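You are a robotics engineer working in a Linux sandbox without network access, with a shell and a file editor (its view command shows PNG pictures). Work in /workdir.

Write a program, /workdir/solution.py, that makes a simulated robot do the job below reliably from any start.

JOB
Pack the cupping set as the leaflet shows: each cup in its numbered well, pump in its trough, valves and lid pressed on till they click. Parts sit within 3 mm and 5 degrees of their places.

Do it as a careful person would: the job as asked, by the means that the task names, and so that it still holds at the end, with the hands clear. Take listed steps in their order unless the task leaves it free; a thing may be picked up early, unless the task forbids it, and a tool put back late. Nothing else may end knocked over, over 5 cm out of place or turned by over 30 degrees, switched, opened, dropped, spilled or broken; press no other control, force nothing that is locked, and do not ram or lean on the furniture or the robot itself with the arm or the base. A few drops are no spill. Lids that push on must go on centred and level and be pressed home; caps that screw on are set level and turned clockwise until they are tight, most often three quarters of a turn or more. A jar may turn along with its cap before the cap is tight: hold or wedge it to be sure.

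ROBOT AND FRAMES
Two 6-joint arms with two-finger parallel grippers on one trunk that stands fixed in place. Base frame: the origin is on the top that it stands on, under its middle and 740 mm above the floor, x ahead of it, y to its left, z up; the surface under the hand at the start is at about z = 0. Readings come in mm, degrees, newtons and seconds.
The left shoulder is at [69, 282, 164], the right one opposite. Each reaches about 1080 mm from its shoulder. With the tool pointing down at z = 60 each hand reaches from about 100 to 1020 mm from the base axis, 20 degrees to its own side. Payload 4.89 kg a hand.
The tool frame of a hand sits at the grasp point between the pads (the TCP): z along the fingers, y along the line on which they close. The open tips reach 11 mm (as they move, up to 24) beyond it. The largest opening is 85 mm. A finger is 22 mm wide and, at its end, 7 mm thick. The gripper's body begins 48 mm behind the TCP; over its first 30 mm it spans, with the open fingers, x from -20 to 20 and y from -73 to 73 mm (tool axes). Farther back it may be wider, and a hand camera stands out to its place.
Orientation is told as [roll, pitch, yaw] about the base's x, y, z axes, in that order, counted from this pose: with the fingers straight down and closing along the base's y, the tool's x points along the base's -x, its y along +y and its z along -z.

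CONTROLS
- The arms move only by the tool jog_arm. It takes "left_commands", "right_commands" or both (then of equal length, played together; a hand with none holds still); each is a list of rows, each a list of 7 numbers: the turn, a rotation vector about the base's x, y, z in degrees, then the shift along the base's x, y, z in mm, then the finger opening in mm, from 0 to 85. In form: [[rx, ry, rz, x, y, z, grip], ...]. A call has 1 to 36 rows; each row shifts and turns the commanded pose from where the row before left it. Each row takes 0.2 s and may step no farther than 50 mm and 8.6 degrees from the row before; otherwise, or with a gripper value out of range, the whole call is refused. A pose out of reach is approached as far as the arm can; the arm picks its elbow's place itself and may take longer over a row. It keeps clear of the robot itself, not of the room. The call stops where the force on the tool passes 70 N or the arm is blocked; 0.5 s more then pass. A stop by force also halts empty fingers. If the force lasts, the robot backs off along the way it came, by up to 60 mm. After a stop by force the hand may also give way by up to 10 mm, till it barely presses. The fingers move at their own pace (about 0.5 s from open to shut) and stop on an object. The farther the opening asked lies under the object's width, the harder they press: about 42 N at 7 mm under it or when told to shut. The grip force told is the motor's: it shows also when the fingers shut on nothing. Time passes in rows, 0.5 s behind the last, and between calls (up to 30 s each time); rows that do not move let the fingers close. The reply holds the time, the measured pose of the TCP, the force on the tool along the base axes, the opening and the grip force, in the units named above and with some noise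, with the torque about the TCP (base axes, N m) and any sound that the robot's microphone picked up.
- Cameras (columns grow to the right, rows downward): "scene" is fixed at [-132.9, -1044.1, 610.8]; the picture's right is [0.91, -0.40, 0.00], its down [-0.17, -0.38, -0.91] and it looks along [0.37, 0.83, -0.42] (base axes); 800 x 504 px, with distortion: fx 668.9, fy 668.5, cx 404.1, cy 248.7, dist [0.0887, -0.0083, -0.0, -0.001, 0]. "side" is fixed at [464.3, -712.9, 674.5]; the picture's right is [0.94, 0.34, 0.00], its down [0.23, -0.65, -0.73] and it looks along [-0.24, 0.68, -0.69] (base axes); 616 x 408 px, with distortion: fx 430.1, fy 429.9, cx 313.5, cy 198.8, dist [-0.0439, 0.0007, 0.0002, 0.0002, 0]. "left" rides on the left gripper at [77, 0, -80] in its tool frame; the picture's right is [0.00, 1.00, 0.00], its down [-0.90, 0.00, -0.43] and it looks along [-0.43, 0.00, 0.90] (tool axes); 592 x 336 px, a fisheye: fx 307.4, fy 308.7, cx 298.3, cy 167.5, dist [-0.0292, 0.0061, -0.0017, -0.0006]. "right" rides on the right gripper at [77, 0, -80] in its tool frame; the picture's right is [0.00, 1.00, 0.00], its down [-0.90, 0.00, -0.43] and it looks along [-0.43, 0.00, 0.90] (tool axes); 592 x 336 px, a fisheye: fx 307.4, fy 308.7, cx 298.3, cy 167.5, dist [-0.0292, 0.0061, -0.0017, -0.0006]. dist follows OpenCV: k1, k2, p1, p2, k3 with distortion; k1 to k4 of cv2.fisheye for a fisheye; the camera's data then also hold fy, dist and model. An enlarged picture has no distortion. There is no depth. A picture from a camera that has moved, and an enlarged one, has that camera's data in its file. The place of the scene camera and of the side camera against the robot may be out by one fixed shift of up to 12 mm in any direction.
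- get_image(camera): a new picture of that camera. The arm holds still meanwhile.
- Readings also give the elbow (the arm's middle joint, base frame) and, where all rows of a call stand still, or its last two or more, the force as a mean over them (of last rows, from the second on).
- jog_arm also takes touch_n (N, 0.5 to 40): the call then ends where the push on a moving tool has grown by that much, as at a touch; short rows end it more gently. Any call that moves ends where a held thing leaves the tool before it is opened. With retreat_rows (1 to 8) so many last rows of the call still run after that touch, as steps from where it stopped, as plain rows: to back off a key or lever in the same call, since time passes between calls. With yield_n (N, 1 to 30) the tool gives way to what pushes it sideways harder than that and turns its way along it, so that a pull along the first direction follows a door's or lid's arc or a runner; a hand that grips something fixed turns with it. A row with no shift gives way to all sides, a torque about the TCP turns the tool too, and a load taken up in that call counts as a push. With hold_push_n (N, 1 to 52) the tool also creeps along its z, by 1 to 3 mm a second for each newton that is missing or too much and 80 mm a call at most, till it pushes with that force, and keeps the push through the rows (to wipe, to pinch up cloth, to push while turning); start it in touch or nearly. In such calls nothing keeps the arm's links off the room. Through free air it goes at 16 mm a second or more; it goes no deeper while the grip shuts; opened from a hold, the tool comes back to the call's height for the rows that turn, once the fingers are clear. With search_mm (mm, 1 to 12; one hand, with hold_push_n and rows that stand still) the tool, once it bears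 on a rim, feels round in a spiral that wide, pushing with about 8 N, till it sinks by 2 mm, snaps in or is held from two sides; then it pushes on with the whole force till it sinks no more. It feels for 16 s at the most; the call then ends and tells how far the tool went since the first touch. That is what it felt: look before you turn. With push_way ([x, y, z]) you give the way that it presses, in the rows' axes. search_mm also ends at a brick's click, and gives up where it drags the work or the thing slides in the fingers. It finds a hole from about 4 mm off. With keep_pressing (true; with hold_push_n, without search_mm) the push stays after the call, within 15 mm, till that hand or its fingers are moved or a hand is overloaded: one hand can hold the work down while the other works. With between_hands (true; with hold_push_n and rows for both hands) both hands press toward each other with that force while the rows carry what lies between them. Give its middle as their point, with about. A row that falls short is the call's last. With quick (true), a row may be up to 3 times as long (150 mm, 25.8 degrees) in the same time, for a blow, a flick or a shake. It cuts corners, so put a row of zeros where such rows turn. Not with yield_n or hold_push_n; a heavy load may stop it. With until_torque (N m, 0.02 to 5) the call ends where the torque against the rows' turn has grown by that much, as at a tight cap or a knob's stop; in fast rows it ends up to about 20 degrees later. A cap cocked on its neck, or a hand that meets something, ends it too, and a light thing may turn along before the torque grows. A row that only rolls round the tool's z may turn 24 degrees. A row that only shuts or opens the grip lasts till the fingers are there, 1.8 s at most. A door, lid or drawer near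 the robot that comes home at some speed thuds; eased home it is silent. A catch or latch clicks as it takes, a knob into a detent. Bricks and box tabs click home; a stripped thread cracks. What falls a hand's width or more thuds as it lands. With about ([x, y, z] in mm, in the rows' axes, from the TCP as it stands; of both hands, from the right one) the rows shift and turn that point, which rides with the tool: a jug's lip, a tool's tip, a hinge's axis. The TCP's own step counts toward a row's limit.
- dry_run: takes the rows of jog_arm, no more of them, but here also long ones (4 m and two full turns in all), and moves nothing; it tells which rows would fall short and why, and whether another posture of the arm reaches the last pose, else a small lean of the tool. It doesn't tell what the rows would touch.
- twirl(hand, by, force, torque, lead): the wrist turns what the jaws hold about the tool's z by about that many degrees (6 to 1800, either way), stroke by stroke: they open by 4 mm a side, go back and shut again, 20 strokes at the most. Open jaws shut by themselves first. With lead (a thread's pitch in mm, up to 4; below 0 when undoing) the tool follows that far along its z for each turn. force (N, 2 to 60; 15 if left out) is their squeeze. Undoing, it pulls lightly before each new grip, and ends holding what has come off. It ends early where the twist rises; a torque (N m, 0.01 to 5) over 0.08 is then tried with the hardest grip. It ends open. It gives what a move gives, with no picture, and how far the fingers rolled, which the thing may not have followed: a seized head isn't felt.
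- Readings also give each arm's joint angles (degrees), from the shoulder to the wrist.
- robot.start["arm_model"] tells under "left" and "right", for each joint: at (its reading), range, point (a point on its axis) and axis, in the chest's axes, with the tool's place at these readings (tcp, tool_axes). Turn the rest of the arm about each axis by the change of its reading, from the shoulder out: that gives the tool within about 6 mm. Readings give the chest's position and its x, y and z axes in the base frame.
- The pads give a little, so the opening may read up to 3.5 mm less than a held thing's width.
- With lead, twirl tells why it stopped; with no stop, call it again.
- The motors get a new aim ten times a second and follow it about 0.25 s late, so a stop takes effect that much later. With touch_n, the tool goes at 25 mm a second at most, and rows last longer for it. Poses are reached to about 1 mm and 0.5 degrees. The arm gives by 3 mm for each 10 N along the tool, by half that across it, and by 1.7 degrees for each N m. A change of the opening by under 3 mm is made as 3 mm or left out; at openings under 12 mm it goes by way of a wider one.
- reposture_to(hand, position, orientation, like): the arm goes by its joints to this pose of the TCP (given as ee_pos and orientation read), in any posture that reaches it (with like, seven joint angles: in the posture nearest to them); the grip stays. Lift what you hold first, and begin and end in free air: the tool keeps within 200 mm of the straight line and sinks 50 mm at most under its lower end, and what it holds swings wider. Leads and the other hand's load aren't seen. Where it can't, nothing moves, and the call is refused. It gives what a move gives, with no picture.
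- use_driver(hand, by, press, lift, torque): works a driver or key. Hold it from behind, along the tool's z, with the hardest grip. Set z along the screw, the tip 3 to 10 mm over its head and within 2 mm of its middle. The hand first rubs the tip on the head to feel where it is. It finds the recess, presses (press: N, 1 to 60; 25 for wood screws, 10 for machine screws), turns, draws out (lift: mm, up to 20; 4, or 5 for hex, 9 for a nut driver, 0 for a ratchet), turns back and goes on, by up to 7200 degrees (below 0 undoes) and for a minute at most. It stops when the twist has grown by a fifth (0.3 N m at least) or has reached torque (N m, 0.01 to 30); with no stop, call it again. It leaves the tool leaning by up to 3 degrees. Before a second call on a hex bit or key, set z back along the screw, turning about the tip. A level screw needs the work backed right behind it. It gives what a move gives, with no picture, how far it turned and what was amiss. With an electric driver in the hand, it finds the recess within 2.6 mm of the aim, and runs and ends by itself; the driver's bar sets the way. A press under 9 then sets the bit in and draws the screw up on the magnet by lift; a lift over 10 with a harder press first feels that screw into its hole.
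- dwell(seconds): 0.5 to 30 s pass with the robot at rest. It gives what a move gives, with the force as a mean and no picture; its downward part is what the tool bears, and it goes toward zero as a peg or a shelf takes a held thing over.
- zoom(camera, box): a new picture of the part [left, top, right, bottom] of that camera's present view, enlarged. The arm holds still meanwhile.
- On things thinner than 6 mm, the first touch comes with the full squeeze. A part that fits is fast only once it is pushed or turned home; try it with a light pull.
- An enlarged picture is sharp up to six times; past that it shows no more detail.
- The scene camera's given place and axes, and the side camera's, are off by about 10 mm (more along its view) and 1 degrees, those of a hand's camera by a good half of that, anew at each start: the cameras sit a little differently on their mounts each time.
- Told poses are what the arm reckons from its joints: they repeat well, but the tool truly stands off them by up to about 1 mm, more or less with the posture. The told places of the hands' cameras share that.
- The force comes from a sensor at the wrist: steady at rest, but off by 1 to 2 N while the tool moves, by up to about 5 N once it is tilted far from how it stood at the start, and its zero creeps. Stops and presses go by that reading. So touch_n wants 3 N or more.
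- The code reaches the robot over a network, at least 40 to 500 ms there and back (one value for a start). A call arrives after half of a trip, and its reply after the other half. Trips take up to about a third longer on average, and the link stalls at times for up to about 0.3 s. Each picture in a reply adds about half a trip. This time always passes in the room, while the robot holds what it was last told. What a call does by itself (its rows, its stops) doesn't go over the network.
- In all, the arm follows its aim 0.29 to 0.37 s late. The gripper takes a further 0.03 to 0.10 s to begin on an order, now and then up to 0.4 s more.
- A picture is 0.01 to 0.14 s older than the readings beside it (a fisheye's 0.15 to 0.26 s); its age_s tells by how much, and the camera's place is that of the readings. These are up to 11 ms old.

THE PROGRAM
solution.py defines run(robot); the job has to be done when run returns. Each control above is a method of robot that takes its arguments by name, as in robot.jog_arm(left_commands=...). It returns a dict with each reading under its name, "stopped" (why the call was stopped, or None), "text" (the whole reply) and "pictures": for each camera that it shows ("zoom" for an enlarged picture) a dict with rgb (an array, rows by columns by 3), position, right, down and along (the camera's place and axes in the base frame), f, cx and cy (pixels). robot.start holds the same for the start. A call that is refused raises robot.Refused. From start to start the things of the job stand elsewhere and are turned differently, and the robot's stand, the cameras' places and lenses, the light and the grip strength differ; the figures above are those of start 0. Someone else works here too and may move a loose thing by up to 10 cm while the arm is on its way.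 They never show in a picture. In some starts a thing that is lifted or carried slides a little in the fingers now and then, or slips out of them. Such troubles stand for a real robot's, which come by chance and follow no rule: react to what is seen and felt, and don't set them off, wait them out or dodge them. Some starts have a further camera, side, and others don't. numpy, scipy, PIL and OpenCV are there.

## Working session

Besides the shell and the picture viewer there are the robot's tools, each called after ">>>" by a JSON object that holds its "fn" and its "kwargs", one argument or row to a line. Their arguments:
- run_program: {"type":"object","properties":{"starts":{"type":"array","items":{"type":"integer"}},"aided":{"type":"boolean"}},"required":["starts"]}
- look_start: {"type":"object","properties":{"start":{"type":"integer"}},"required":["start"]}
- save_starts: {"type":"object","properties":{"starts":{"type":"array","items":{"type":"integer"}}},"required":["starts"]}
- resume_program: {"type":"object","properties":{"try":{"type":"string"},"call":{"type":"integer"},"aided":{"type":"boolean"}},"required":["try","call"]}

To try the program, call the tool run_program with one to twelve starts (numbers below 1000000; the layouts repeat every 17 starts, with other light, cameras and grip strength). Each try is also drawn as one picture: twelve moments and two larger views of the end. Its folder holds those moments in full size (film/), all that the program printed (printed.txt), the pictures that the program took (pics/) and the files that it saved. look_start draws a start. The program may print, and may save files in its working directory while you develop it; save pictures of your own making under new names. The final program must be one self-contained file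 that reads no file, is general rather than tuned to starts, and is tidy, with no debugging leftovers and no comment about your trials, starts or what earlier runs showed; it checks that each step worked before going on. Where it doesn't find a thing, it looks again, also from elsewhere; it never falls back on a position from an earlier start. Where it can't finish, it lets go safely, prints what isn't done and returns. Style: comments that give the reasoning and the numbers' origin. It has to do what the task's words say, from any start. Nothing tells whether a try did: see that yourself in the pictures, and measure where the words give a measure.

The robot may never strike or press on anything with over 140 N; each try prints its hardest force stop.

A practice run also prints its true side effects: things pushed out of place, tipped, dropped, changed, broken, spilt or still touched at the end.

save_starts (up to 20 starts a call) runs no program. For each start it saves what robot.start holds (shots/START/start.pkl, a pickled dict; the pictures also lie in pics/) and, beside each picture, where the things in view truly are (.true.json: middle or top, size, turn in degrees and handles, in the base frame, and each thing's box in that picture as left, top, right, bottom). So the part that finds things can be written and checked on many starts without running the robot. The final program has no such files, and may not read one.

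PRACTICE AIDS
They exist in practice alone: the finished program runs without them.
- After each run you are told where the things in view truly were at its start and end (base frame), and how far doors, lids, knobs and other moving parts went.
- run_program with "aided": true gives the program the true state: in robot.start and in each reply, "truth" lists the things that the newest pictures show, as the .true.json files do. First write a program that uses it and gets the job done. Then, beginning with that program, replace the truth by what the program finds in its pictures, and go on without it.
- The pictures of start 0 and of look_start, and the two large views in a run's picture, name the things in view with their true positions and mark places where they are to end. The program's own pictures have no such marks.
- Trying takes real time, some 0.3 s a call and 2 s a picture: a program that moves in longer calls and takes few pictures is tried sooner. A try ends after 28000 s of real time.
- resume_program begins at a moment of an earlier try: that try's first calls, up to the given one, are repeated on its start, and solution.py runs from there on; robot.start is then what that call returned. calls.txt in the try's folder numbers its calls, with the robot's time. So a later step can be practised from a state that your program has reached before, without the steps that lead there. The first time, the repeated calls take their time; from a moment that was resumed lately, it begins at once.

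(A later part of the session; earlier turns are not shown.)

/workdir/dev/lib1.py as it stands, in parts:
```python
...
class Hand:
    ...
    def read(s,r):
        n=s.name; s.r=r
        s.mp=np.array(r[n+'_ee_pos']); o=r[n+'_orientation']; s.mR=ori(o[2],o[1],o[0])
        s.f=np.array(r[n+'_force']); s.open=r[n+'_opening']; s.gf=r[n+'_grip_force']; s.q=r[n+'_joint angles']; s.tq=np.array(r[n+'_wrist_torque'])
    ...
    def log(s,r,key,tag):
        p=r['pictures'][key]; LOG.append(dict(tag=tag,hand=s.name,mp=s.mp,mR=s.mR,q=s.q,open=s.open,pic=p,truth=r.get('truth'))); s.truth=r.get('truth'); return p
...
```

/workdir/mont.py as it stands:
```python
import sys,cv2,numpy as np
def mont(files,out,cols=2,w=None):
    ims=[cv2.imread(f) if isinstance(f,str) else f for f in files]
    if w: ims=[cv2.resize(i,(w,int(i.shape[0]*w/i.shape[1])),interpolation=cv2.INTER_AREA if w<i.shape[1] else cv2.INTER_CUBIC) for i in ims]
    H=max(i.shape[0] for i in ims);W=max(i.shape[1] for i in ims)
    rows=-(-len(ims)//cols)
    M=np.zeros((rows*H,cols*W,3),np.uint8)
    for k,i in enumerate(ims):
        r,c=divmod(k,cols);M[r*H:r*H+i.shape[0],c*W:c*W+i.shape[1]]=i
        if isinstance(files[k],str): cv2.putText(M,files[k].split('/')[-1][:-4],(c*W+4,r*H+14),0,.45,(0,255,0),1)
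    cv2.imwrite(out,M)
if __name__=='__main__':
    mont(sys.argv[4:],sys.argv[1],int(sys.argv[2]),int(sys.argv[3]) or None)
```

View /workdir/view/a.png

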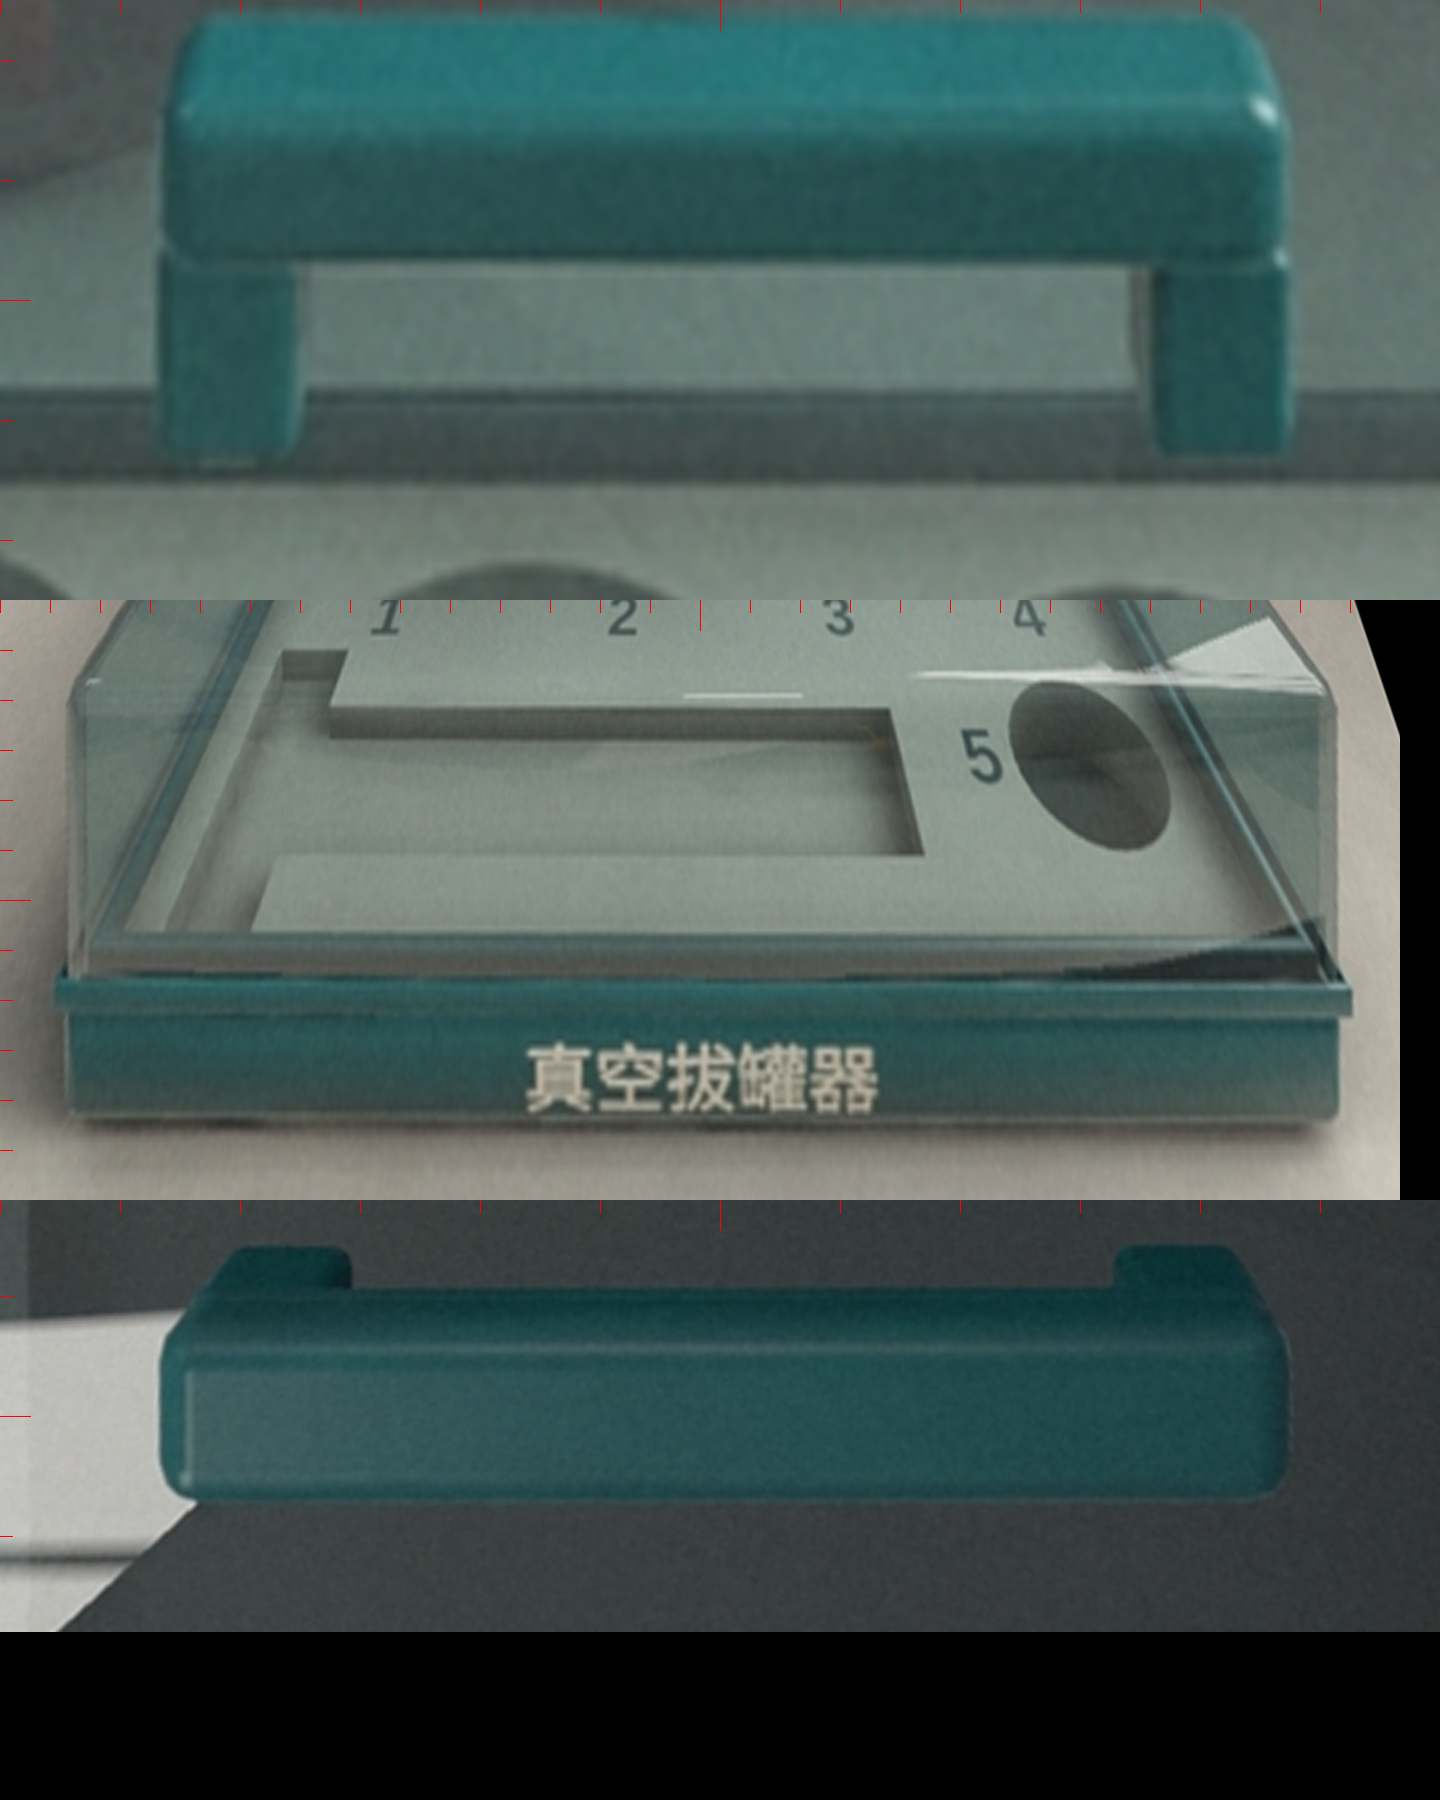

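```bash
mkdir -p /workdir/src && cd /workdir && cat > src/a_geometry.py <<'EOF'
"""Packs the cupping set: five cups, five valves, the pump and the lid.

Everything is found with the hand cameras, by fitting the outlines of the parts to the edges
in the pictures. Lengths are in mm, angles in degrees, poses are 4 x 4 matrices.
"""
import itertools

import cv2
import numpy as np
from scipy.optimize import least_squares
from scipy.spatial import ConvexHull
from scipy.spatial.transform import Rotation

UP = np.array([0.0, 0.0, 1.0])
DOWN = np.diag([-1.0, 1.0, -1.0])  # the tool's axes at orientation [0, 0, 0]


# ---------------------------------------------------------------- poses

def turn(vector):
    return Rotation.from_rotvec(vector, degrees=True).as_matrix()


def turn_vector(matrix):
    return Rotation.from_matrix(matrix[:3, :3]).as_rotvec(degrees=True)


def frame(place=(0, 0, 0), axes=np.eye(3)):
    pose = np.eye(4)
    pose[:3, :3], pose[:3, 3] = axes, place
    return pose


def level(place, yaw=0.0):
    return frame(place, turn(UP * yaw))


def tool_axes(yaw, pitch=0.0, roll=0.0):
    return Rotation.from_euler("xyz", [roll, pitch, yaw], degrees=True).as_matrix() @ DOWN


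def inverse(pose):
    return frame(-pose[:3, :3].T @ pose[:3, 3], pose[:3, :3].T)


def apply(pose, points):
    return np.asarray(points, float) @ pose[:3, :3].T + pose[:3, 3]


def shifted(pose, shift):
    return frame(pose[:3, 3] + shift, pose[:3, :3])


def nudged(pose, step, axes=np.eye(3)):
    """The pose shifted by step[:3] and turned on the spot by step[3:], both in the given axes."""
    return frame(pose[:3, 3] + axes @ step[:3], turn(axes @ step[3:]) @ pose[:3, :3])


def wrapped(angle):
    return (angle + 180) % 360 - 180


def heading(vector):
    return np.degrees(np.arctan2(vector[1], vector[0]))


def tilt(pose):
    return np.degrees(np.arccos(np.clip(pose[2, 2], -1, 1)))


def length(vector):
    return float(np.linalg.norm(vector))


def unit(vectors):
    return vectors / np.maximum(np.linalg.norm(vectors, axis=-1, keepdims=True), 1e-9)


# ---------------------------------------------------------------- shapes

def circle(count):
    angles = np.arange(count) * 2 * np.pi / count
    return np.column_stack([np.cos(angles), np.sin(angles), np.zeros(count)])


def lathe(profile, count=40):
    """Points of a round body about z, from its profile of (radius, height)."""
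    return np.vstack([circle(count) * radius + UP * z for radius, z in profile])


def block(xs, ys, zs, rounding=0.0):
    """Points of a box between the given bounds, with rounded edges."""
    inner = [(low + rounding, high - rounding) for low, high in (xs, ys, zs)]
    corners = np.array(list(itertools.product(*inner)))
    if not rounding:
        return corners
    octant = unit(np.array([v for v in itertools.product(range(4), repeat=3) if sum(v) == 3]))
    return np.vstack([c + rounding * octant * np.sign(c - corners.mean(0)) for c in corners])


class Solid:
    """A convex piece of a part. Its tint names the colour by which its outline shows."""

    def __init__(self, points, tint=None):
        self.points, self.tint = np.asarray(points, float), tint
        self.planes = np.unique(ConvexHull(self.points).equations.round(4), axis=0)

    def entry(self, eye, points):
        """Where the rays from the eye enter the solid: 1 is at the points, inf is a miss."""
        height = self.planes[:, :3] @ eye + self.planes[:, 3]
        rate = (points - eye) @ self.planes[:, :3].T
        crossing = -height / np.where(np.abs(rate) < 1e-9, 1e-9, rate)
        enters = np.where(rate < 0, crossing, -np.inf).max(1)
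        leaves = np.where(rate >= 0, crossing, np.inf).min(1)
        return np.where((enters < leaves) & (leaves > 0), enters, np.inf)

    def gap(self, points):
        """A lower bound of the points' distances from the solid."""
        return (points @ self.planes[:, :3].T + self.planes[:, 3]).max(1)

    def outline(self, pixels):
        """Evenly spaced points on the silhouette, and its outward normals in the picture."""
        order = cv2.convexHull(pixels.astype(np.float32), returnPoints=False)[:, 0]
        following = np.roll(order, -1)
        sides = pixels[following] - pixels[order]
        sizes = np.maximum(np.linalg.norm(sides, axis=1), 1e-6)
        ends = np.cumsum(sizes)
        count = int(np.clip(ends[-1] / 7, 12, 110))
        along = (np.arange(count) + 0.5) * ends[-1] / count
        side = np.searchsorted(ends, along)
        share = ((ends[side] - along) / sizes[side])[:, None]
        points = self.points[order[side]] * share + self.points[following[side]] * (1 - share)
        normals = unit(sides[side, ::-1] * [1, -1])
        outward = np.sign(((pixels[order[side]] - pixels[order].mean(0)) * normals).sum(1))
        return points, normals * outward[:, None]


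class Part:
    """A thing made of convex solids."""

    def __init__(self, name, solids, width=0.0):
        self.name, self.solids, self.width = name, solids, width
        self.points = np.vstack([solid.points for solid in solids])
        self.middle = (self.points.min(0) + self.points.max(0)) / 2
        self.radius = np.linalg.norm(self.points - self.middle, axis=1).max()

    def gap(self, pose, points):
        local = apply(inverse(pose), points)
        return np.min([solid.gap(local) for solid in self.solids], axis=0)

    def edges(self, view, pose):
        """The edges that a view should show: (points in the part's frame, normals, tint)."""
        eye = apply(inverse(pose), view.eye)
        found = []
        for solid in self.solids:
            if solid.tint is None:
                continue
            points, normals = solid.outline(view.project(apply(pose, solid.points)))
            shown = view.shows(apply(pose, points))
            for other in self.solids:
                if other is not solid and other.tint == solid.tint:
                    shown &= np.isinf(other.entry(eye, points))  # like on like makes no edge
                elif other is not solid and other.tint != "glass":
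                    shown &= other.entry(eye, points) > 0.995
            found.append((points[shown], normals[shown], solid.tint))
        return found


# The sizes below were measured on the set itself.
TRAY_FLOOR = 4.0     # the trays' floors above the table
WELL_FLOOR = 6.0     # the case's well floors, insert top and lip top above its foot
INSERT_TOP = 26.0
LIP_TOP = 34.0
LIP_INSIDE = (121.5, 71.5)
WELLS = [(-88, 36, 30), (-19, 36, 27), (44, 36, 24), (99, 36, 21), (99, -36, 18)]  # x, y, radius
TROUGH = [(-115.2, -69.5), (-96.2, -69.5), (-96.2, -55.5), (52.8, -55.5),
          (52.8, -24.5), (-96.2, -24.5), (-96.2, -10.5), (-115.2, -10.5)]
CUP_HEIGHT = 64.0
VALVE_SEAT = 56.0    # a valve's foot above its cup's foot, once it has clicked
VALVE_HEIGHT = 22.0
PUMP_SEAT = (-31.5, -40.0, 31.0)  # the middle of the pump's axis in the case's frame
LID_HEIGHT = 95.0


def cup_part(number):
    """A cup stands on a ring 1 mm narrower than its well; its frame is at the middle of its foot."""
    radius = WELLS[number - 1][2] - 2.0
    dome = [(radius * np.cos(a), 42 + 14.5 * np.sin(a)) for a in np.radians([0, 20, 40, 60, 78])]
    ring = lathe([(radius, 0), (radius + 0.9, 1), (radius + 0.9, 3), (radius, 4)])
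    nipple = lathe([(4.5, 56), (4.5, 62.8), (3.4, CUP_HEIGHT)], 24)
    return Part(f"cup {number}", [Solid(ring, "glass"), Solid(lathe([(radius, 3)] + dome), "glass"),
                                  Solid(nipple, "plain")], width=2 * radius)


def pump_part():
    """The pump lies along its x, with the nozzle ahead; its frame is at the middle of its axis."""
    def along_x(profile):
        return lathe(profile, 32)[:, [2, 0, 1]]
    return Part("pump", [Solid(block((-82, -66), (-28, 28), (-14, 14), 3), "red"),
                         Solid(along_x([(3.5, -66), (3.5, -40)])),
                         Solid(along_x([(12, -40), (14, -38), (14, 58), (12, 62)]), "plain"),
                         Solid(along_x([(14.2, 30), (14.2, 50)]), "teal"),
                         Solid(along_x([(8.5, 62), (8.5, 81), (7.5, 82)]), "red")], width=28)


CUPS = [cup_part(number) for number in range(1, 6)]
VALVE = Part("valve", [Solid(lathe([(7.5, 0), (7.5, 13), (6.5, 14)]), "yellow"),
                       Solid(lathe([(2.5, 14), (2.5, 18)], 16), "yellow"),
                       Solid(lathe([(3.2, 18), (4, 19), (4, 21), (3.2, VALVE_HEIGHT)], 24), "yellow")],
             width=15)
PUMP = pump_part()
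LID = Part("lid", [Solid(block((-47, 47), (-8, 8), (83, LID_HEIGHT), 3), "teal"),
                   Solid(block((-47, -35), (-8, 8), (67, 84), 2), "teal"),
                   Solid(block((35, 47), (-8, 8), (67, 84), 2), "teal"),
                   Solid(block((-127, 127), (-77, 77), (0, 67), 3), "glass"),
                   Solid(block((-130, 130), (-80, 80), (0, 6)), "glass")], width=16)


class Case(Part):
    """The case shows best by the edges of its white insert: the lip, the wells and the trough."""

    def __init__(self):
        super().__init__("case", [Solid(block((-128, 128), (-78, 78), (0, LIP_TOP)))])
        self.contents = []  # (part, pose in the case's frame) of what has been packed

    @staticmethod
    def polygon(corners):
        """Points along a counter-clockwise polygon, short of its corners, and outward normals."""
        points, normals = [], []
        for a, b in zip(np.array(corners, float), np.roll(corners, -1, axis=0)):
            way, size = unit(b - a), length(b - a)
            for t in np.linspace(3, size - 3, max(2, int(size / 4.5))):
                points.append([*(a + t * way), INSERT_TOP])
                normals.append([way[1], -way[0], 0])
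        return np.array(points), np.array(normals)

    def edges(self, view, pose):
        eye = apply(inverse(pose), view.eye)
        x, y = LIP_INSIDE
        lip, outward = self.polygon([(-x, -y), (x, -y), (x, y), (-x, y)])
        lip[((eye - lip) * outward).sum(1) > 0, 2] = LIP_TOP  # seen from outside, it hides its foot
        trough, away = self.polygon(TROUGH)
        rims = np.vstack([circle(40) * r + [x, y, INSERT_TOP] for x, y, r in WELLS])
        found = []
        for points, dark, tint in ((lip, outward, "white"), (trough, -away, "hollow"),
                                   (rims, -np.tile(circle(40), (len(WELLS), 1)), "hollow")):
            shown = view.shows(apply(pose, points))
            if tint == "hollow":  # a wall seen almost edge on blurs its rim with its foot
                slope = ((eye - points) * dark).sum(1) / (eye[2] - INSERT_TOP)
                shown &= (slope < 0.02) | (slope > 0.12)
            for part, place in self.contents:
                back = inverse(place)
                for solid in part.solids:
                    shown &= np.isinf(solid.entry(apply(back, eye), apply(back, points + 2 * dark)))
            here = view.project(apply(pose, points))
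            tangents = view.project(apply(pose, points + 0.1 * np.cross(UP, dark))) - here
            normals = unit(tangents[:, ::-1] * [1, -1])
            side = view.project(apply(pose, points + 0.1 * dark)) - here
            normals *= np.sign((side * normals).sum(1))[:, None]
            found.append((points[shown], normals[shown], tint))
        return found


# ---------------------------------------------------------------- the gripper

def fingertip(opening):
    """How far the tips reach beyond the TCP: they swing on links 57 mm long, from 11 to 24 mm."""
    return np.sqrt(57.15 ** 2 - (opening / 2 - 5.5) ** 2) - 32.6


def finger_points(opening):
    """The corners of the pads and of the links behind them, in the tool's frame."""
    half, tip = opening / 2, fingertip(opening)
    swing = np.radians(40.4) - np.arcsin((half - 5.5) / 57.15)
    elbow = (37.5 + 31.5 * np.cos(swing) + 4.1 * np.sin(swing),
             -83.5 + 31.5 * np.sin(swing) - 4.1 * np.cos(swing))
    pad = [(11, half, tip), (11, half + 7, tip), (11, half + 12, tip - 22),
           (11, half, tip - 38), (11, half + 14, tip - 38)]
    links = [(13.5, half + 1, tip - 38), (13.5, half + 14, tip - 34), (13.5, half + 31, tip - 48),
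             (13.5, *elbow), (20, half + 1, tip - 50), (20, 7, -75), (20, 37, -90)]
    return [np.array([(sx * x, sy * y, z) for x, y, z in piece for sx in (-1, 1)])
            for piece in (pad, links) for sy in (-1, 1)]


def palm_points():
    return [block((-30, 30), (-40, 40), (-90, -58)), lathe([(45, -90), (45, -240)], 12)]
EOF
cat > src/b_vision.py <<'EOF'


# ---------------------------------------------------------------- pictures

# The hand cameras as told: at [77, 0, -80] in the tool's frame, tipped towards the fingers.
CAMERA = frame([77, 0, -80], np.array([[0, 1, 0], [-0.9029, 0, -0.4298], [-0.4298, 0, 0.9029]]).T)

# For each tint: the mix of red, green and blue that falls at its outline, the blur in pixels, and
# the least slope per pixel that stands out from the grain. "plain" may rise or fall.
TINTS = {"white": ((1, 0, 0), 1.0, 3.0), "hollow": ((1, 0, 0), 1.0, 2.0),
         "plain": ((0.4, 0.4, 0.2), 1.0, 1.5), "red": ((1, -0.7, -0.3), 1.3, 2.0),
         "yellow": ((0.6, 0.4, -1), 1.3, 1.5), "teal": ((-1, 0.6, 0.4), 1.3, 1.2),
         "glass": ((-1, 0.6, 0.4), 1.8, 0.55)}


def sample(image, pixels):
    """Bilinear values of an image at an array of pixel places of shape (rows, columns, 2)."""
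    return cv2.remap(image, pixels.astype(np.float32), None, cv2.INTER_LINEAR)


class View:
    """An enlarged picture from a hand's camera, with the place that it was taken from."""

    def __init__(self, picture, tcp, opening, mount):
        axes = np.column_stack([picture[key] for key in ("right", "down", "along")])
        self.tool = frame(tcp, axes @ CAMERA[:3, :3].T)  # finer than the orientation reading
        self.focal, self.centre = picture["f"], np.array([picture["cx"], picture["cy"]])
        self.hand = [Solid(points) for points in finger_points(opening) + palm_points()]
        self.place_camera(mount)
        self.rgb = picture["rgb"]
        self.size = np.array(self.rgb.shape[1::-1])
        self.maps = {}
        # The table and the insert are near grey, so the brighter dull pixels show the colour cast.
        few = cv2.resize(self.rgb, (64, 64), interpolation=cv2.INTER_AREA).reshape(-1, 3) + 1.0
        dull = few[(few.min(1) > 0.7 * few.max(1)) & (few.max(1) < 250)]
        bright = dull[dull[:, 1] >= np.percentile(dull[:, 1], 70)] if len(dull) else np.ones((1, 3))
        self.gains = 1 / np.median(bright / bright.mean(1, keepdims=True), axis=0)

    def place_camera(self, mount):
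        """mount: how far the camera truly sits from its told place, as a step in the tool's axes."""
        self.camera = self.tool @ nudged(CAMERA, mount)
        self.eye = self.camera[:3, 3]

    def project(self, points, camera=None):
        camera = self.camera if camera is None else camera
        local = (np.asarray(points) - camera[:3, 3]) @ camera[:3, :3]
        return self.focal * local[..., :2] / np.maximum(local[..., 2:], 1.0) + self.centre

    def on_plane(self, pixel, height):
        ray = self.camera[:3, :3] @ [*(pixel - self.centre), self.focal]
        return self.eye + ray * (height - self.eye[2]) / ray[2]

    def scale(self, point):
        """Pixels for each mm at that point."""
        return self.focal / max(1.0, (point - self.eye) @ self.camera[:3, 2])

    def shows(self, points):
        """Which of the points lie in the picture and are not hidden by the hand."""
        pixels = self.project(points)
        shown = ((pixels > 5) & (pixels < self.size - 6)).all(1)
        back = inverse(self.tool)
        for solid in self.hand:
            shown &= solid.entry(apply(back, self.eye), apply(back, points)) > 1
        return shown

    def colour(self, tint, blur=0.0):
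        mix, least_blur, _ = TINTS[tint]
        image = self.rgb.astype(np.float32) @ (self.gains * mix).astype(np.float32)
        return cv2.GaussianBlur(image, (0, 0), max(blur, least_blur))

    def slopes(self, tint, blur=0.0):
        """The tint's gradient, in units of the least slope that counts as an edge."""
        _, least_blur, least_slope = TINTS[tint]
        blur = max(round(blur), least_blur)
        if (tint, blur) not in self.maps:
            image = self.colour(tint, blur) * np.float32(blur / least_blur / least_slope / 8)
            self.maps[tint, blur] = np.dstack([cv2.Sobel(image, -1, 1, 0), cv2.Sobel(image, -1, 0, 1)])
        return self.maps[tint, blur]

    def agreement(self, pixels, normals, tint, blur):
        """From 0 to 1: how well the picture has edges at the pixels, across those normals."""
        slopes = sample(self.slopes(tint, blur), pixels)
        fall = -(slopes * normals.astype(np.float32)).sum(-1)
        fall = np.abs(fall) if tint == "plain" else np.maximum(fall, 0)
        strength = np.hypot(slopes[..., 0], slopes[..., 1]) + 1e-6
        return (fall / strength) ** 4 * strength / (strength + 2)

    def nearest_edges(self, pixels, normals, tint, reach):
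        """The edges within reach along the normals, and which of the pixels have one."""
        steps = np.linspace(-reach - 1, reach + 1, 41)
        slopes = sample(self.slopes(tint), pixels[:, None] + steps[:, None] * normals[:, None])
        fall = -(slopes * normals[:, None]).sum(-1)
        fall = np.abs(fall) if tint == "plain" else fall
        before, here, after = fall[:, :-2], fall[:, 1:-1], fall[:, 2:]
        square = here > 0.8 * np.hypot(slopes[:, 1:-1, 0], slopes[:, 1:-1, 1])
        peak = (here > before) & (here >= after) & (here > 1) & square
        merit = peak * np.sqrt(np.abs(here)) * (1 - 0.6 * (steps[1:-1] / (reach + 1)) ** 2)
        best = (np.arange(len(pixels)), merit.argmax(1))
        bend = np.minimum(before - 2 * here + after, -1e-6)[best]
        between = np.clip(0.5 * (before - after)[best] / bend, -1, 1)
        offsets = steps[1:-1][best[1]] + between * (steps[1] - steps[0])
        return pixels + offsets[:, None] * normals, peak[best]


def slide(view, part, pose, reach):
    """Slides the part's outline over the picture, by up to reach mm, to where it fits best."""
    middle = apply(pose, part.middle)
    scale = view.scale(middle)
    spacing = max(2.0, reach * scale / 14)
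    steps = np.arange(-14, 15) * spacing
    steps = steps[np.abs(steps) <= reach * scale + 1]
    shifts = np.array(list(itertools.product(steps, steps)))
    total, count = np.zeros(len(shifts)), 0
    for points, normals, tint in part.edges(view, pose):
        if len(points):
            pixels = view.project(apply(pose, points[::2])) + shifts[:, None]
            total += view.agreement(pixels, normals[::2], tint, 0.7 * spacing).sum(1)
            count += pixels.shape[1]
    target = view.on_plane(view.project(middle) + shifts[total.argmax()], middle[2])
    return total.max() / max(count, 10), shifted(pose, target - middle)


def match(view, part, pose, reach):
    """Pairs the part's edge points with the picture's: (points, normals, pixels), and how many
    points were looked for."""
    pairs, wanted = [(np.zeros((0, 3)), np.zeros((0, 2)), np.zeros((0, 2)))], 0
    for points, normals, tint in part.edges(view, pose):
        if len(points):
            pixels, found = view.nearest_edges(view.project(apply(pose, points)), normals, tint, reach)
            pairs.append((points[found], normals[found], pixels[found]))
            wanted += len(points)
    return [np.vstack(column) for column in zip(*pairs)], wanted


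def misses(view, pose, pairs, camera=None):
    points, normals, pixels = pairs
    return ((view.project(apply(pose, points), camera) - pixels) * normals).sum(1)


def fit(views, part, expected, spread, guess=None, axes=np.eye(3), reach=2.5):
    """Refines a pose until the outline lies on the edges of the views.

    spread holds how far the pose may be from the expected one (shift and turn in the given axes);
    reach, how far the guess may be off. Returns the share of the outline borne out, and the pose.
    """
    pivot = frame(part.middle)
    start = expected @ pivot
    step = np.zeros(6)
    if guess is not None:
        step = np.r_[axes.T @ ((guess @ pivot) - start)[:3, 3], axes.T @ turn_vector(guess @ inverse(expected))]

    def posed(step):
        return nudged(start, step, axes) @ inverse(pivot)

    for share in (1, 1, 0.6, 0.6, 0.4, 0.3, 0.3):
        normal = np.diag(1 / np.square(spread, dtype=float))
        pull = -normal @ step
        borne_out = wanted = 0
        for view in views:
            scale = view.scale(apply(posed(step), part.middle))
            grain = max(0.6, 0.15 * scale)  # edges are good to about 0.6 pixel, the sizes to 0.15 mm
            window = max(3 * grain, share * reach * scale)
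            pairs, count = match(view, part, posed(step), window)
            miss = misses(view, posed(step), pairs)
            rates = np.column_stack([misses(view, posed(step + 0.01 * e), pairs) - miss
                                     for e in np.eye(6)]) / 0.01
            # Neighbouring points err alike, so a view counts as no more than 40 of them.
            weights = 40 / max(40, len(miss)) / grain ** 2 / (1 + (3 * miss / window) ** 2) ** 2
            normal += rates.T @ (rates * weights[:, None])
            pull -= rates.T @ (weights * miss)
            borne_out += np.sum(np.abs(miss) < 2 * grain)
            wanted += count
        step += np.linalg.solve(normal, pull)
    return borne_out / max(wanted, 12), posed(step)
EOF
cat > dev/h.py <<'EOF'
"""offline helpers"""
import sys,pickle,glob,time
sys.path.insert(0,'/workdir')
from mont import mont
for f in sorted(glob.glob('/workdir/src/[a-c]_*.py')): exec(compile(open(f).read(),f,'exec'))
np.set_printoptions(suppress=True,precision=2,linewidth=170)
M0={'right':np.array([0.03,-2.5,-7.83,-0.11,1.03,-0.51]),'left':np.array([2.71,8.43,-8.61,-0.05,0.33,-0.02])}
M0={k:np.r_[v[:3],CAMERA[:3,:3]@v[3:]] for k,v in M0.items()}
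def old(r): return pickle.load(open(glob.glob('/workdir/runs/%s_*/log.pkl'%r)[0],'rb'))
def V(e,m=None): return View(e['pic'],e['mp'],e['open'],M0[e['hand']] if m is None else m)
COL={'white':(0,0,255),'hollow':(0,128,255),'plain':(255,0,255),'red':(0,255,0),'yellow':(255,0,0),'teal':(0,255,255),'glass':(0,200,0)}
def draw(view,items,z=1,hand=False,label='',crop=None):
    im=cv2.resize(view.rgb[:,:,::-1].copy(),None,fx=z,fy=z,interpolation=cv2.INTER_CUBIC)
    P=lambda u:tuple(int(round(x)) for x in ((u+.5)*z-.5)*16)
    for part,pose in items:
        for pts,n,t in part.edges(view,pose):
            for u in view.project(apply(pose,pts)): cv2.circle(im,P(u),14,COL[t],-1,cv2.LINE_AA,4)
    if hand:
        for s in view.hand:
            u=view.project(apply(view.tool,s.points)); h=cv2.convexHull(np.clip(u*z,-3e3,3e3).astype('i')); cv2.polylines(im,[h],True,(0,0,255),1)
    if crop:
        part,pose=items[0]; m=apply(pose,part.middle); u=view.project(m)*z; r=crop*view.scale(m)*z
        im=cv2.getRectSubPix(im,(int(2*r),int(2*r)),tuple(map(float,u))); im=cv2.resize(im,(592,592),interpolation=cv2.INTER_CUBIC)
    cv2.putText(im,label,(4,20),0,.6,(0,255,0),2)
    return im
def show(p): return np.r_[p[:3,3],heading(p[:3,0]),tilt(p)]
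FLAT=[5,5,.01,.01,.01,3]
EOF
cat > dev/t1.py <<'EOF'
exec(open('/workdir/dev/h.py').read())
L=[e for e in old('004') if e['tag']=='case']; case=Case(); ims=[]
for e in L:
    v=V(e); t=time.time(); s,p=fit([v],case,level([282,50,0],-27),FLAT); print(e['hand'],round(s,2),show(p),round(time.time()-t,2))
    # signed miss of the lip by side and kind
    pts,n,tint=case.edges(v,p)[0]; px,ok=v.nearest_edges(v.project(apply(p,pts)),n,tint,8)
    W=np.array([apply(inverse(p),v.on_plane(u,z)) for u,z in zip(px,pts[:,2])]); o=[]
    for ax,sg in ((0,-1),(0,1),(1,-1),(1,1)):
        for z in (26,34):
            m=ok&(abs(pts[:,ax]-sg*LIP_INSIDE[ax])<.01)&(pts[:,2]==z)
            if m.sum()>5: o.append('%s%d@%d %.1f'%('xy'[ax],sg,z,np.median(W[m,ax])))
    print('    ',o)
    ims.append(draw(v,[(case,p)],1.5,True))
mont(ims[:2]+ims[-2:],'view/a.png',2)
EOF
python3 dev/t1.py
```

```text
right 0.58 [282.44  50.32  -0.   -26.88   0.  ] 0.04
     ['x-1@26 -124.4', 'x1@26 124.0', 'y-1@26 -74.1', 'y1@26 74.1']
right 0.65 [282.41  50.58  -0.   -26.77   0.  ] 0.04
     ['x-1@26 -124.0', 'x1@26 123.8', 'y-1@34 -74.1', 'y1@26 74.1']
right 0.6 [282.48  50.07  -0.   -26.86   0.  ] 0.03
     ['x-1@26 -124.4', 'x1@26 123.9', 'y-1@26 -73.9', 'y1@26 74.1']
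right 0.63 [282.36  50.2   -0.   -26.74   0.  ] 0.04
     ['x-1@26 -123.9', 'x1@26 123.7', 'y-1@26 -73.9', 'y1@26 74.2']
right 0.64 [282.16  50.23  -0.   -26.78   0.  ] 0.04
     ['x-1@26 -123.8', 'x1@26 120.5', 'y-1@34 -74.1', 'y1@26 74.0']
right 0.61 [282.22  50.04  -0.   -26.78   0.  ] 0.04
     ['x-1@26 -123.9', 'x1@26 121.1', 'y-1@26 -73.9', 'y1@26 74.2']
right 0.64 [282.54  50.53  -0.   -26.79   0.  ] 0.04
     ['x-1@26 -123.9', 'x1@26 123.9', 'y-1@34 -74.1', 'y1@26 74.5']
left 0.61 [282.83  50.63  -0.   -26.8    0.  ] 0.03
     ['x-1@26 -124.4', 'x1@26 123.8', 'y-1@26 -73.9', 'y1@26 74.0']
left 0.63 [282.61  50.71  -0.   -26.8    0.  ] 0.03
     ['x-1@26 -124.5', 'x1@26 123.8', 'y-1@26 -73.9', 'y1@26 74.4']
left 0.66 [283.05  50.93  -0.   -26.78   0.  ] 0.03
     ['x-1@26 -123.8', 'x1@26 123.8', 'y-1@34 -73.9', 'y1@26 74.1']
left 0.66 [282.51  51.07  -0.   -26.84   0.  ] 0.03
     ['x-1@26 -123.5', 'x1@26 123.7', 'y-1@26 -73.7', 'y1@26 74.0']
left 0.64 [282.22  51.22  -0.   -26.75   0.  ] 0.03
     ['x-1@26 -123.7', 'x1@26 123.5', 'y-1@26 -73.6', 'y1@34 73.9']
left 0.61 [282.71  51.33  -0.   -26.77   0.  ] 0.03
     ['x-1@26 -123.9', 'x1@26 123.9', 'y-1@26 -73.9', 'y1@26 74.1']
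```

View /workdir/view/a.png

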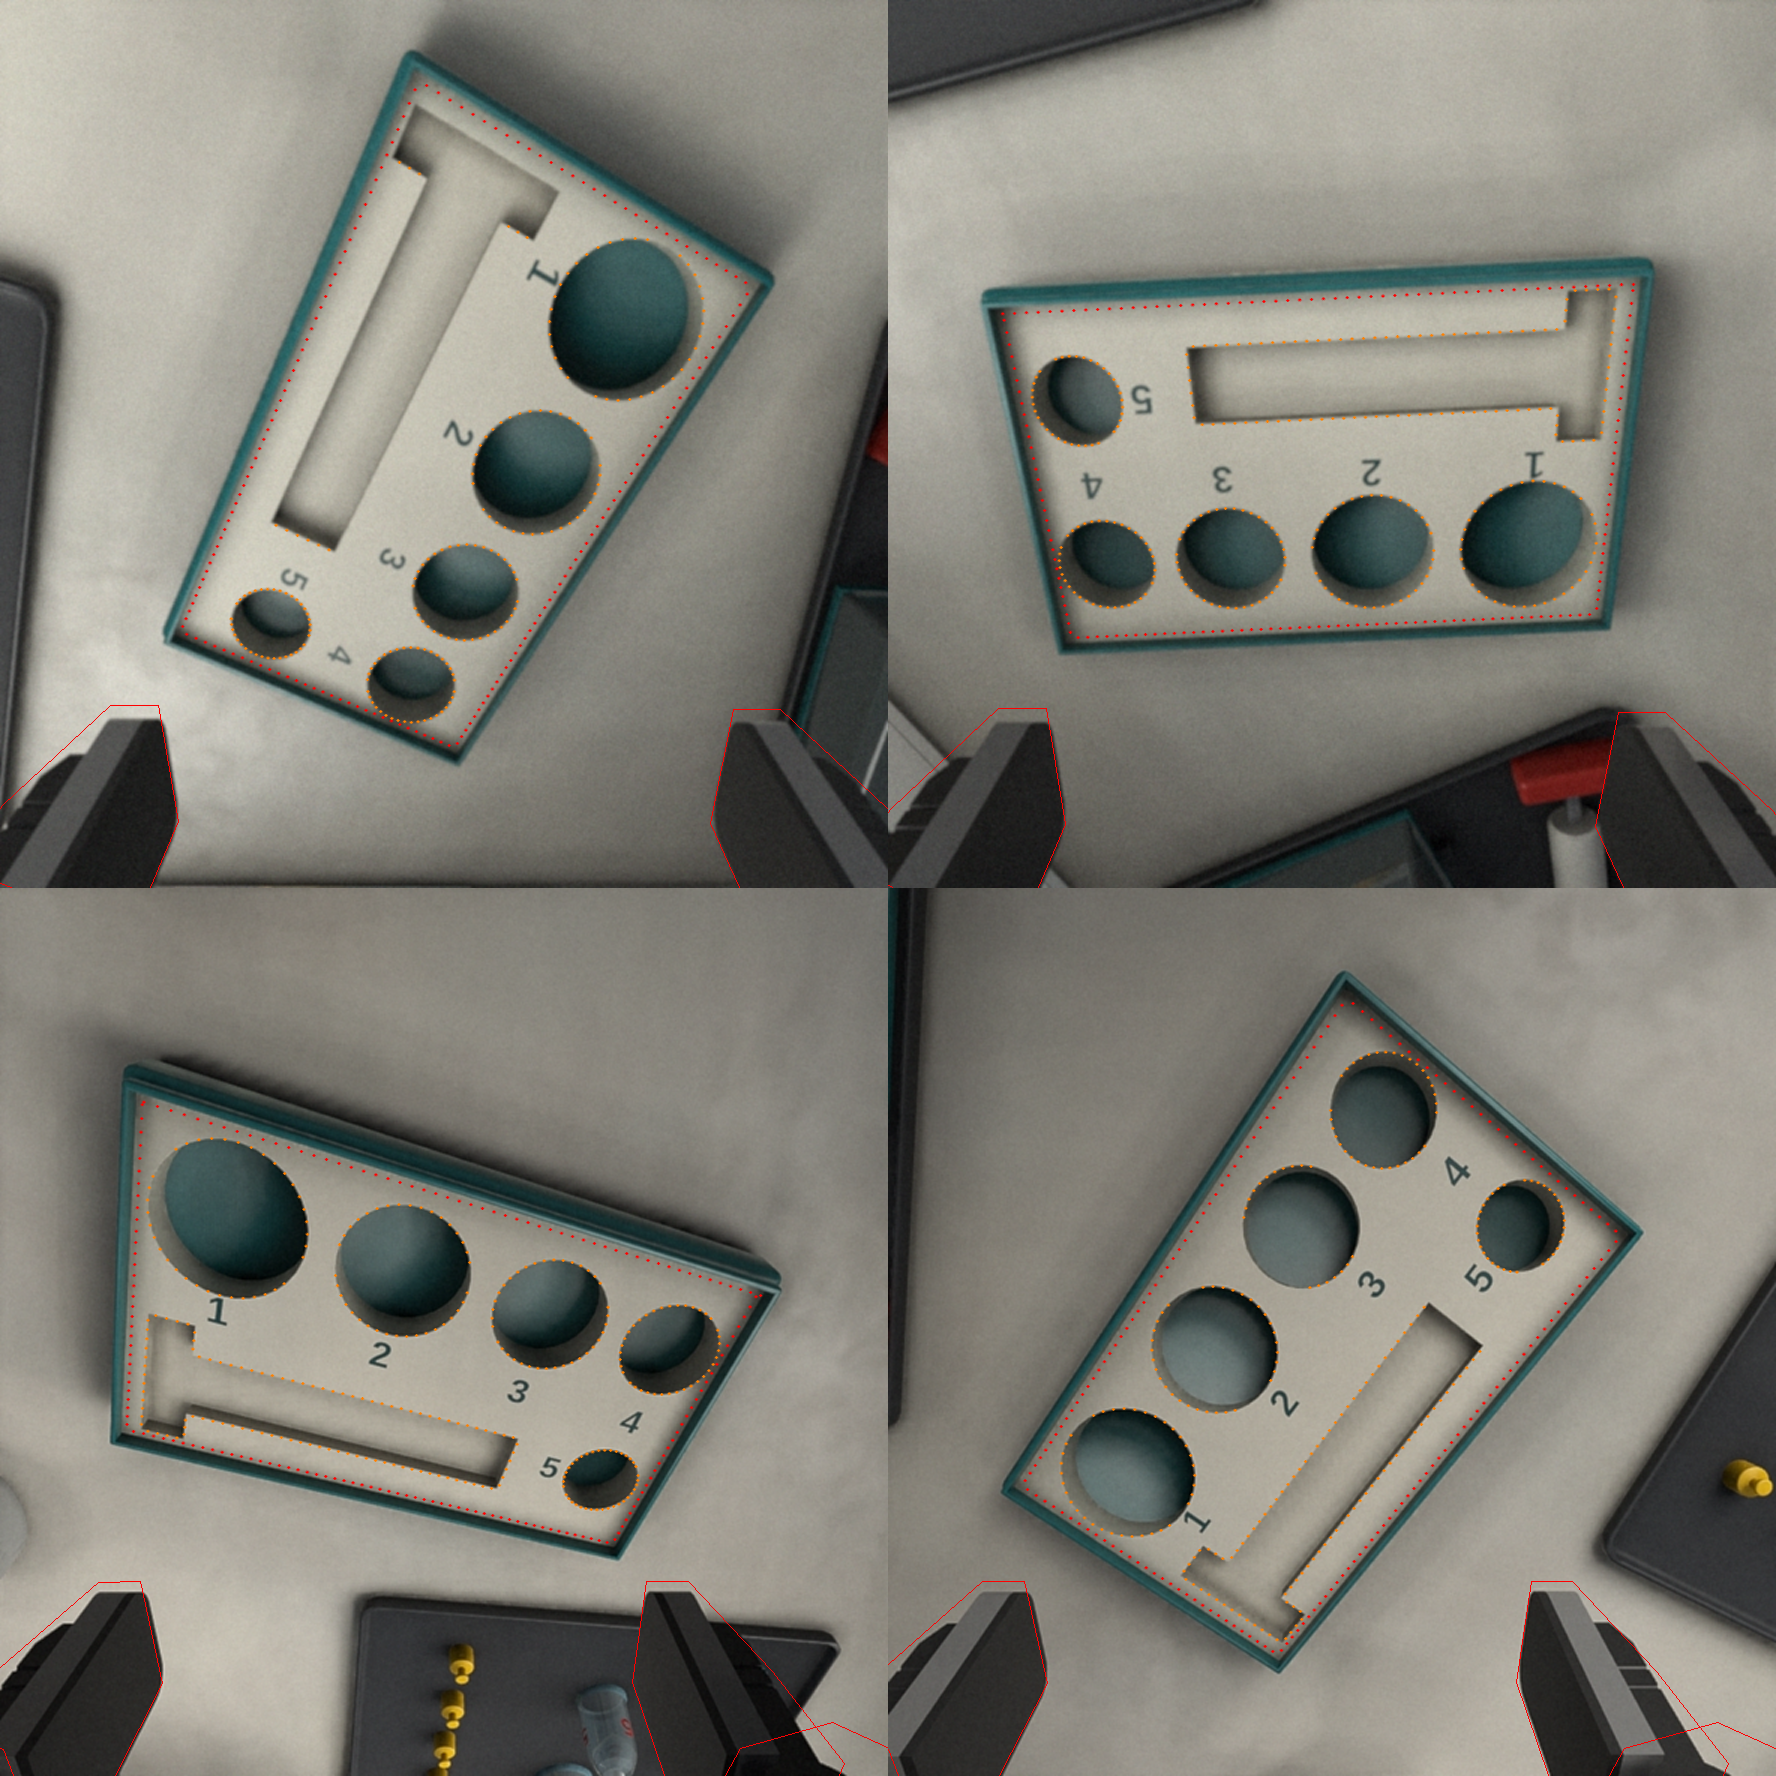

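```bash
cd /workdir && sed -i 's/LIP_INSIDE = (121.5, 71.5)/LIP_INSIDE = (124.0, 74.0)/; s/block((-127, 127), (-77, 77), (0, 67), 3)/block((-128.5, 128.5), (-78.5, 78.5), (0, 67), 3)/' src/a_geometry.py && cat > dev/t2.py <<'EOF'
exec(open('/workdir/dev/h.py').read())
L8=old('008');L3=old('003');L9=old('009');L10=old('010'); ims=[]
CP=[(387,-381),(433,-228),(316,-323),(415,-306),(349,-229)]
for e,k in ((L8[0],0),(L8[1],0),(L8[2],4),(L8[4],2),(L3[1],0),(L3[2],4),(L3[4],1),(L9[0],0),(L9[12],3)):
    v=V(e); t=time.time(); s0,p=slide(v,CUPS[k],level([*CP[k],4]),10); s,p=fit([v],CUPS[k],p,[3,3,.5,.1,.1,.01]); print(k,round(s0,2),round(s,2),show(p),round(time.time()-t,2))
    ims.append(draw(v,[(CUPS[k],p)],2,crop=46))
mont(ims,'view/a.png',3)
ims=[]
for e,c in ((L3[3],(264,-165)),(L8[10],(251,-209)),(L9[21],(264,-165)),(L10[4],(238,-253))):
    v=V(e); s0,p=slide(v,VALVE,level([*c,4]),20); s,p=fit([v],VALVE,p,[3,3,.5,.1,.1,.01]); print(round(s0,2),round(s,2),show(p))
    ims.append(draw(v,[(VALVE,p)],3,crop=16))
for e in (L9[22],L9[23],L10[1],L10[2],L10[6],L10[7],L10[16],L10[17]):
    v=V(e); up=inverse(v.tool)[:3,2]; lean=tilt(v.tool)<170
    p0=frame(apply(v.tool,[0,0,24.5])-UP*(5.5 if lean else 3)); s,p=fit([v],VALVE,p0,[2,.5,1,.5,2,.01],axes=v.tool[:3,:3]); print(e['tag'],round(s,2),v.tool[:3,:3].T@(p-p0)[:3,3],tilt(p))
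    ims.append(draw(v,[(VALVE,p)],2,crop=16))
mont(ims,'view/b.png',4,450)
EOF
python3 dev/t2.py
```

```text
0 0.41 0.48 [ 386.27 -380.6     4.02    0.      0.06] 0.04
0 0.41 0.44 [ 386.74 -381.06    3.02    0.      0.11] 0.03
4 0.46 0.59 [ 349.14 -229.29    3.94   -0.      0.04] 0.03
2 0.19 0.19 [ 302.48 -353.58    4.47   -0.      0.07] 0.02
0 0.4 0.47 [ 387.13 -381.31    3.9     0.      0.04] 0.03
4 0.45 0.48 [ 349.32 -228.83    3.2    -0.      0.1 ] 0.03
1 0.57 0.64 [ 433.58 -227.98    4.05    0.      0.01] 0.03
0 0.48 0.31 [ 383.87 -382.7     3.93   -0.      0.  ] 0.02
3 0.5 0.46 [ 414.64 -305.78    4.      0.      0.01] 0.02
0.0 0.0 [ 242.72 -191.04    4.      0.      0.  ]
0.89 0.85 [ 250.62 -209.59    4.09   -0.      0.03]
0.78 0.94 [ 264.42 -164.92    3.92    0.      0.01]
0.0 0.0 [ 213.04 -247.41    4.      0.      0.  ]
heldvalve0 0.79 [-1.37  0.16  1.23] 0.7885327300903614
hovervalve0 0.88 [-1.12  0.06  1.1 ] 2.3777295074694837
heldvalve1 0.86 [-0.37  0.18  1.26] 1.703406115449493
hovervalve1 0.91 [-0.23  0.1   1.03] 2.561757911516448
heldvalve2 0.88 [0.31 0.14 0.8 ] 1.8948446885877206
hovervalve2 0.85 [0.24 0.06 0.97] 0.41649485896269645
heldvalve4 0.86 [-0.88  0.05  0.88] 0.6925684211096645
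hovervalve4 0.82 [-0.87  0.08  0.72] 1.1249247776658797
```

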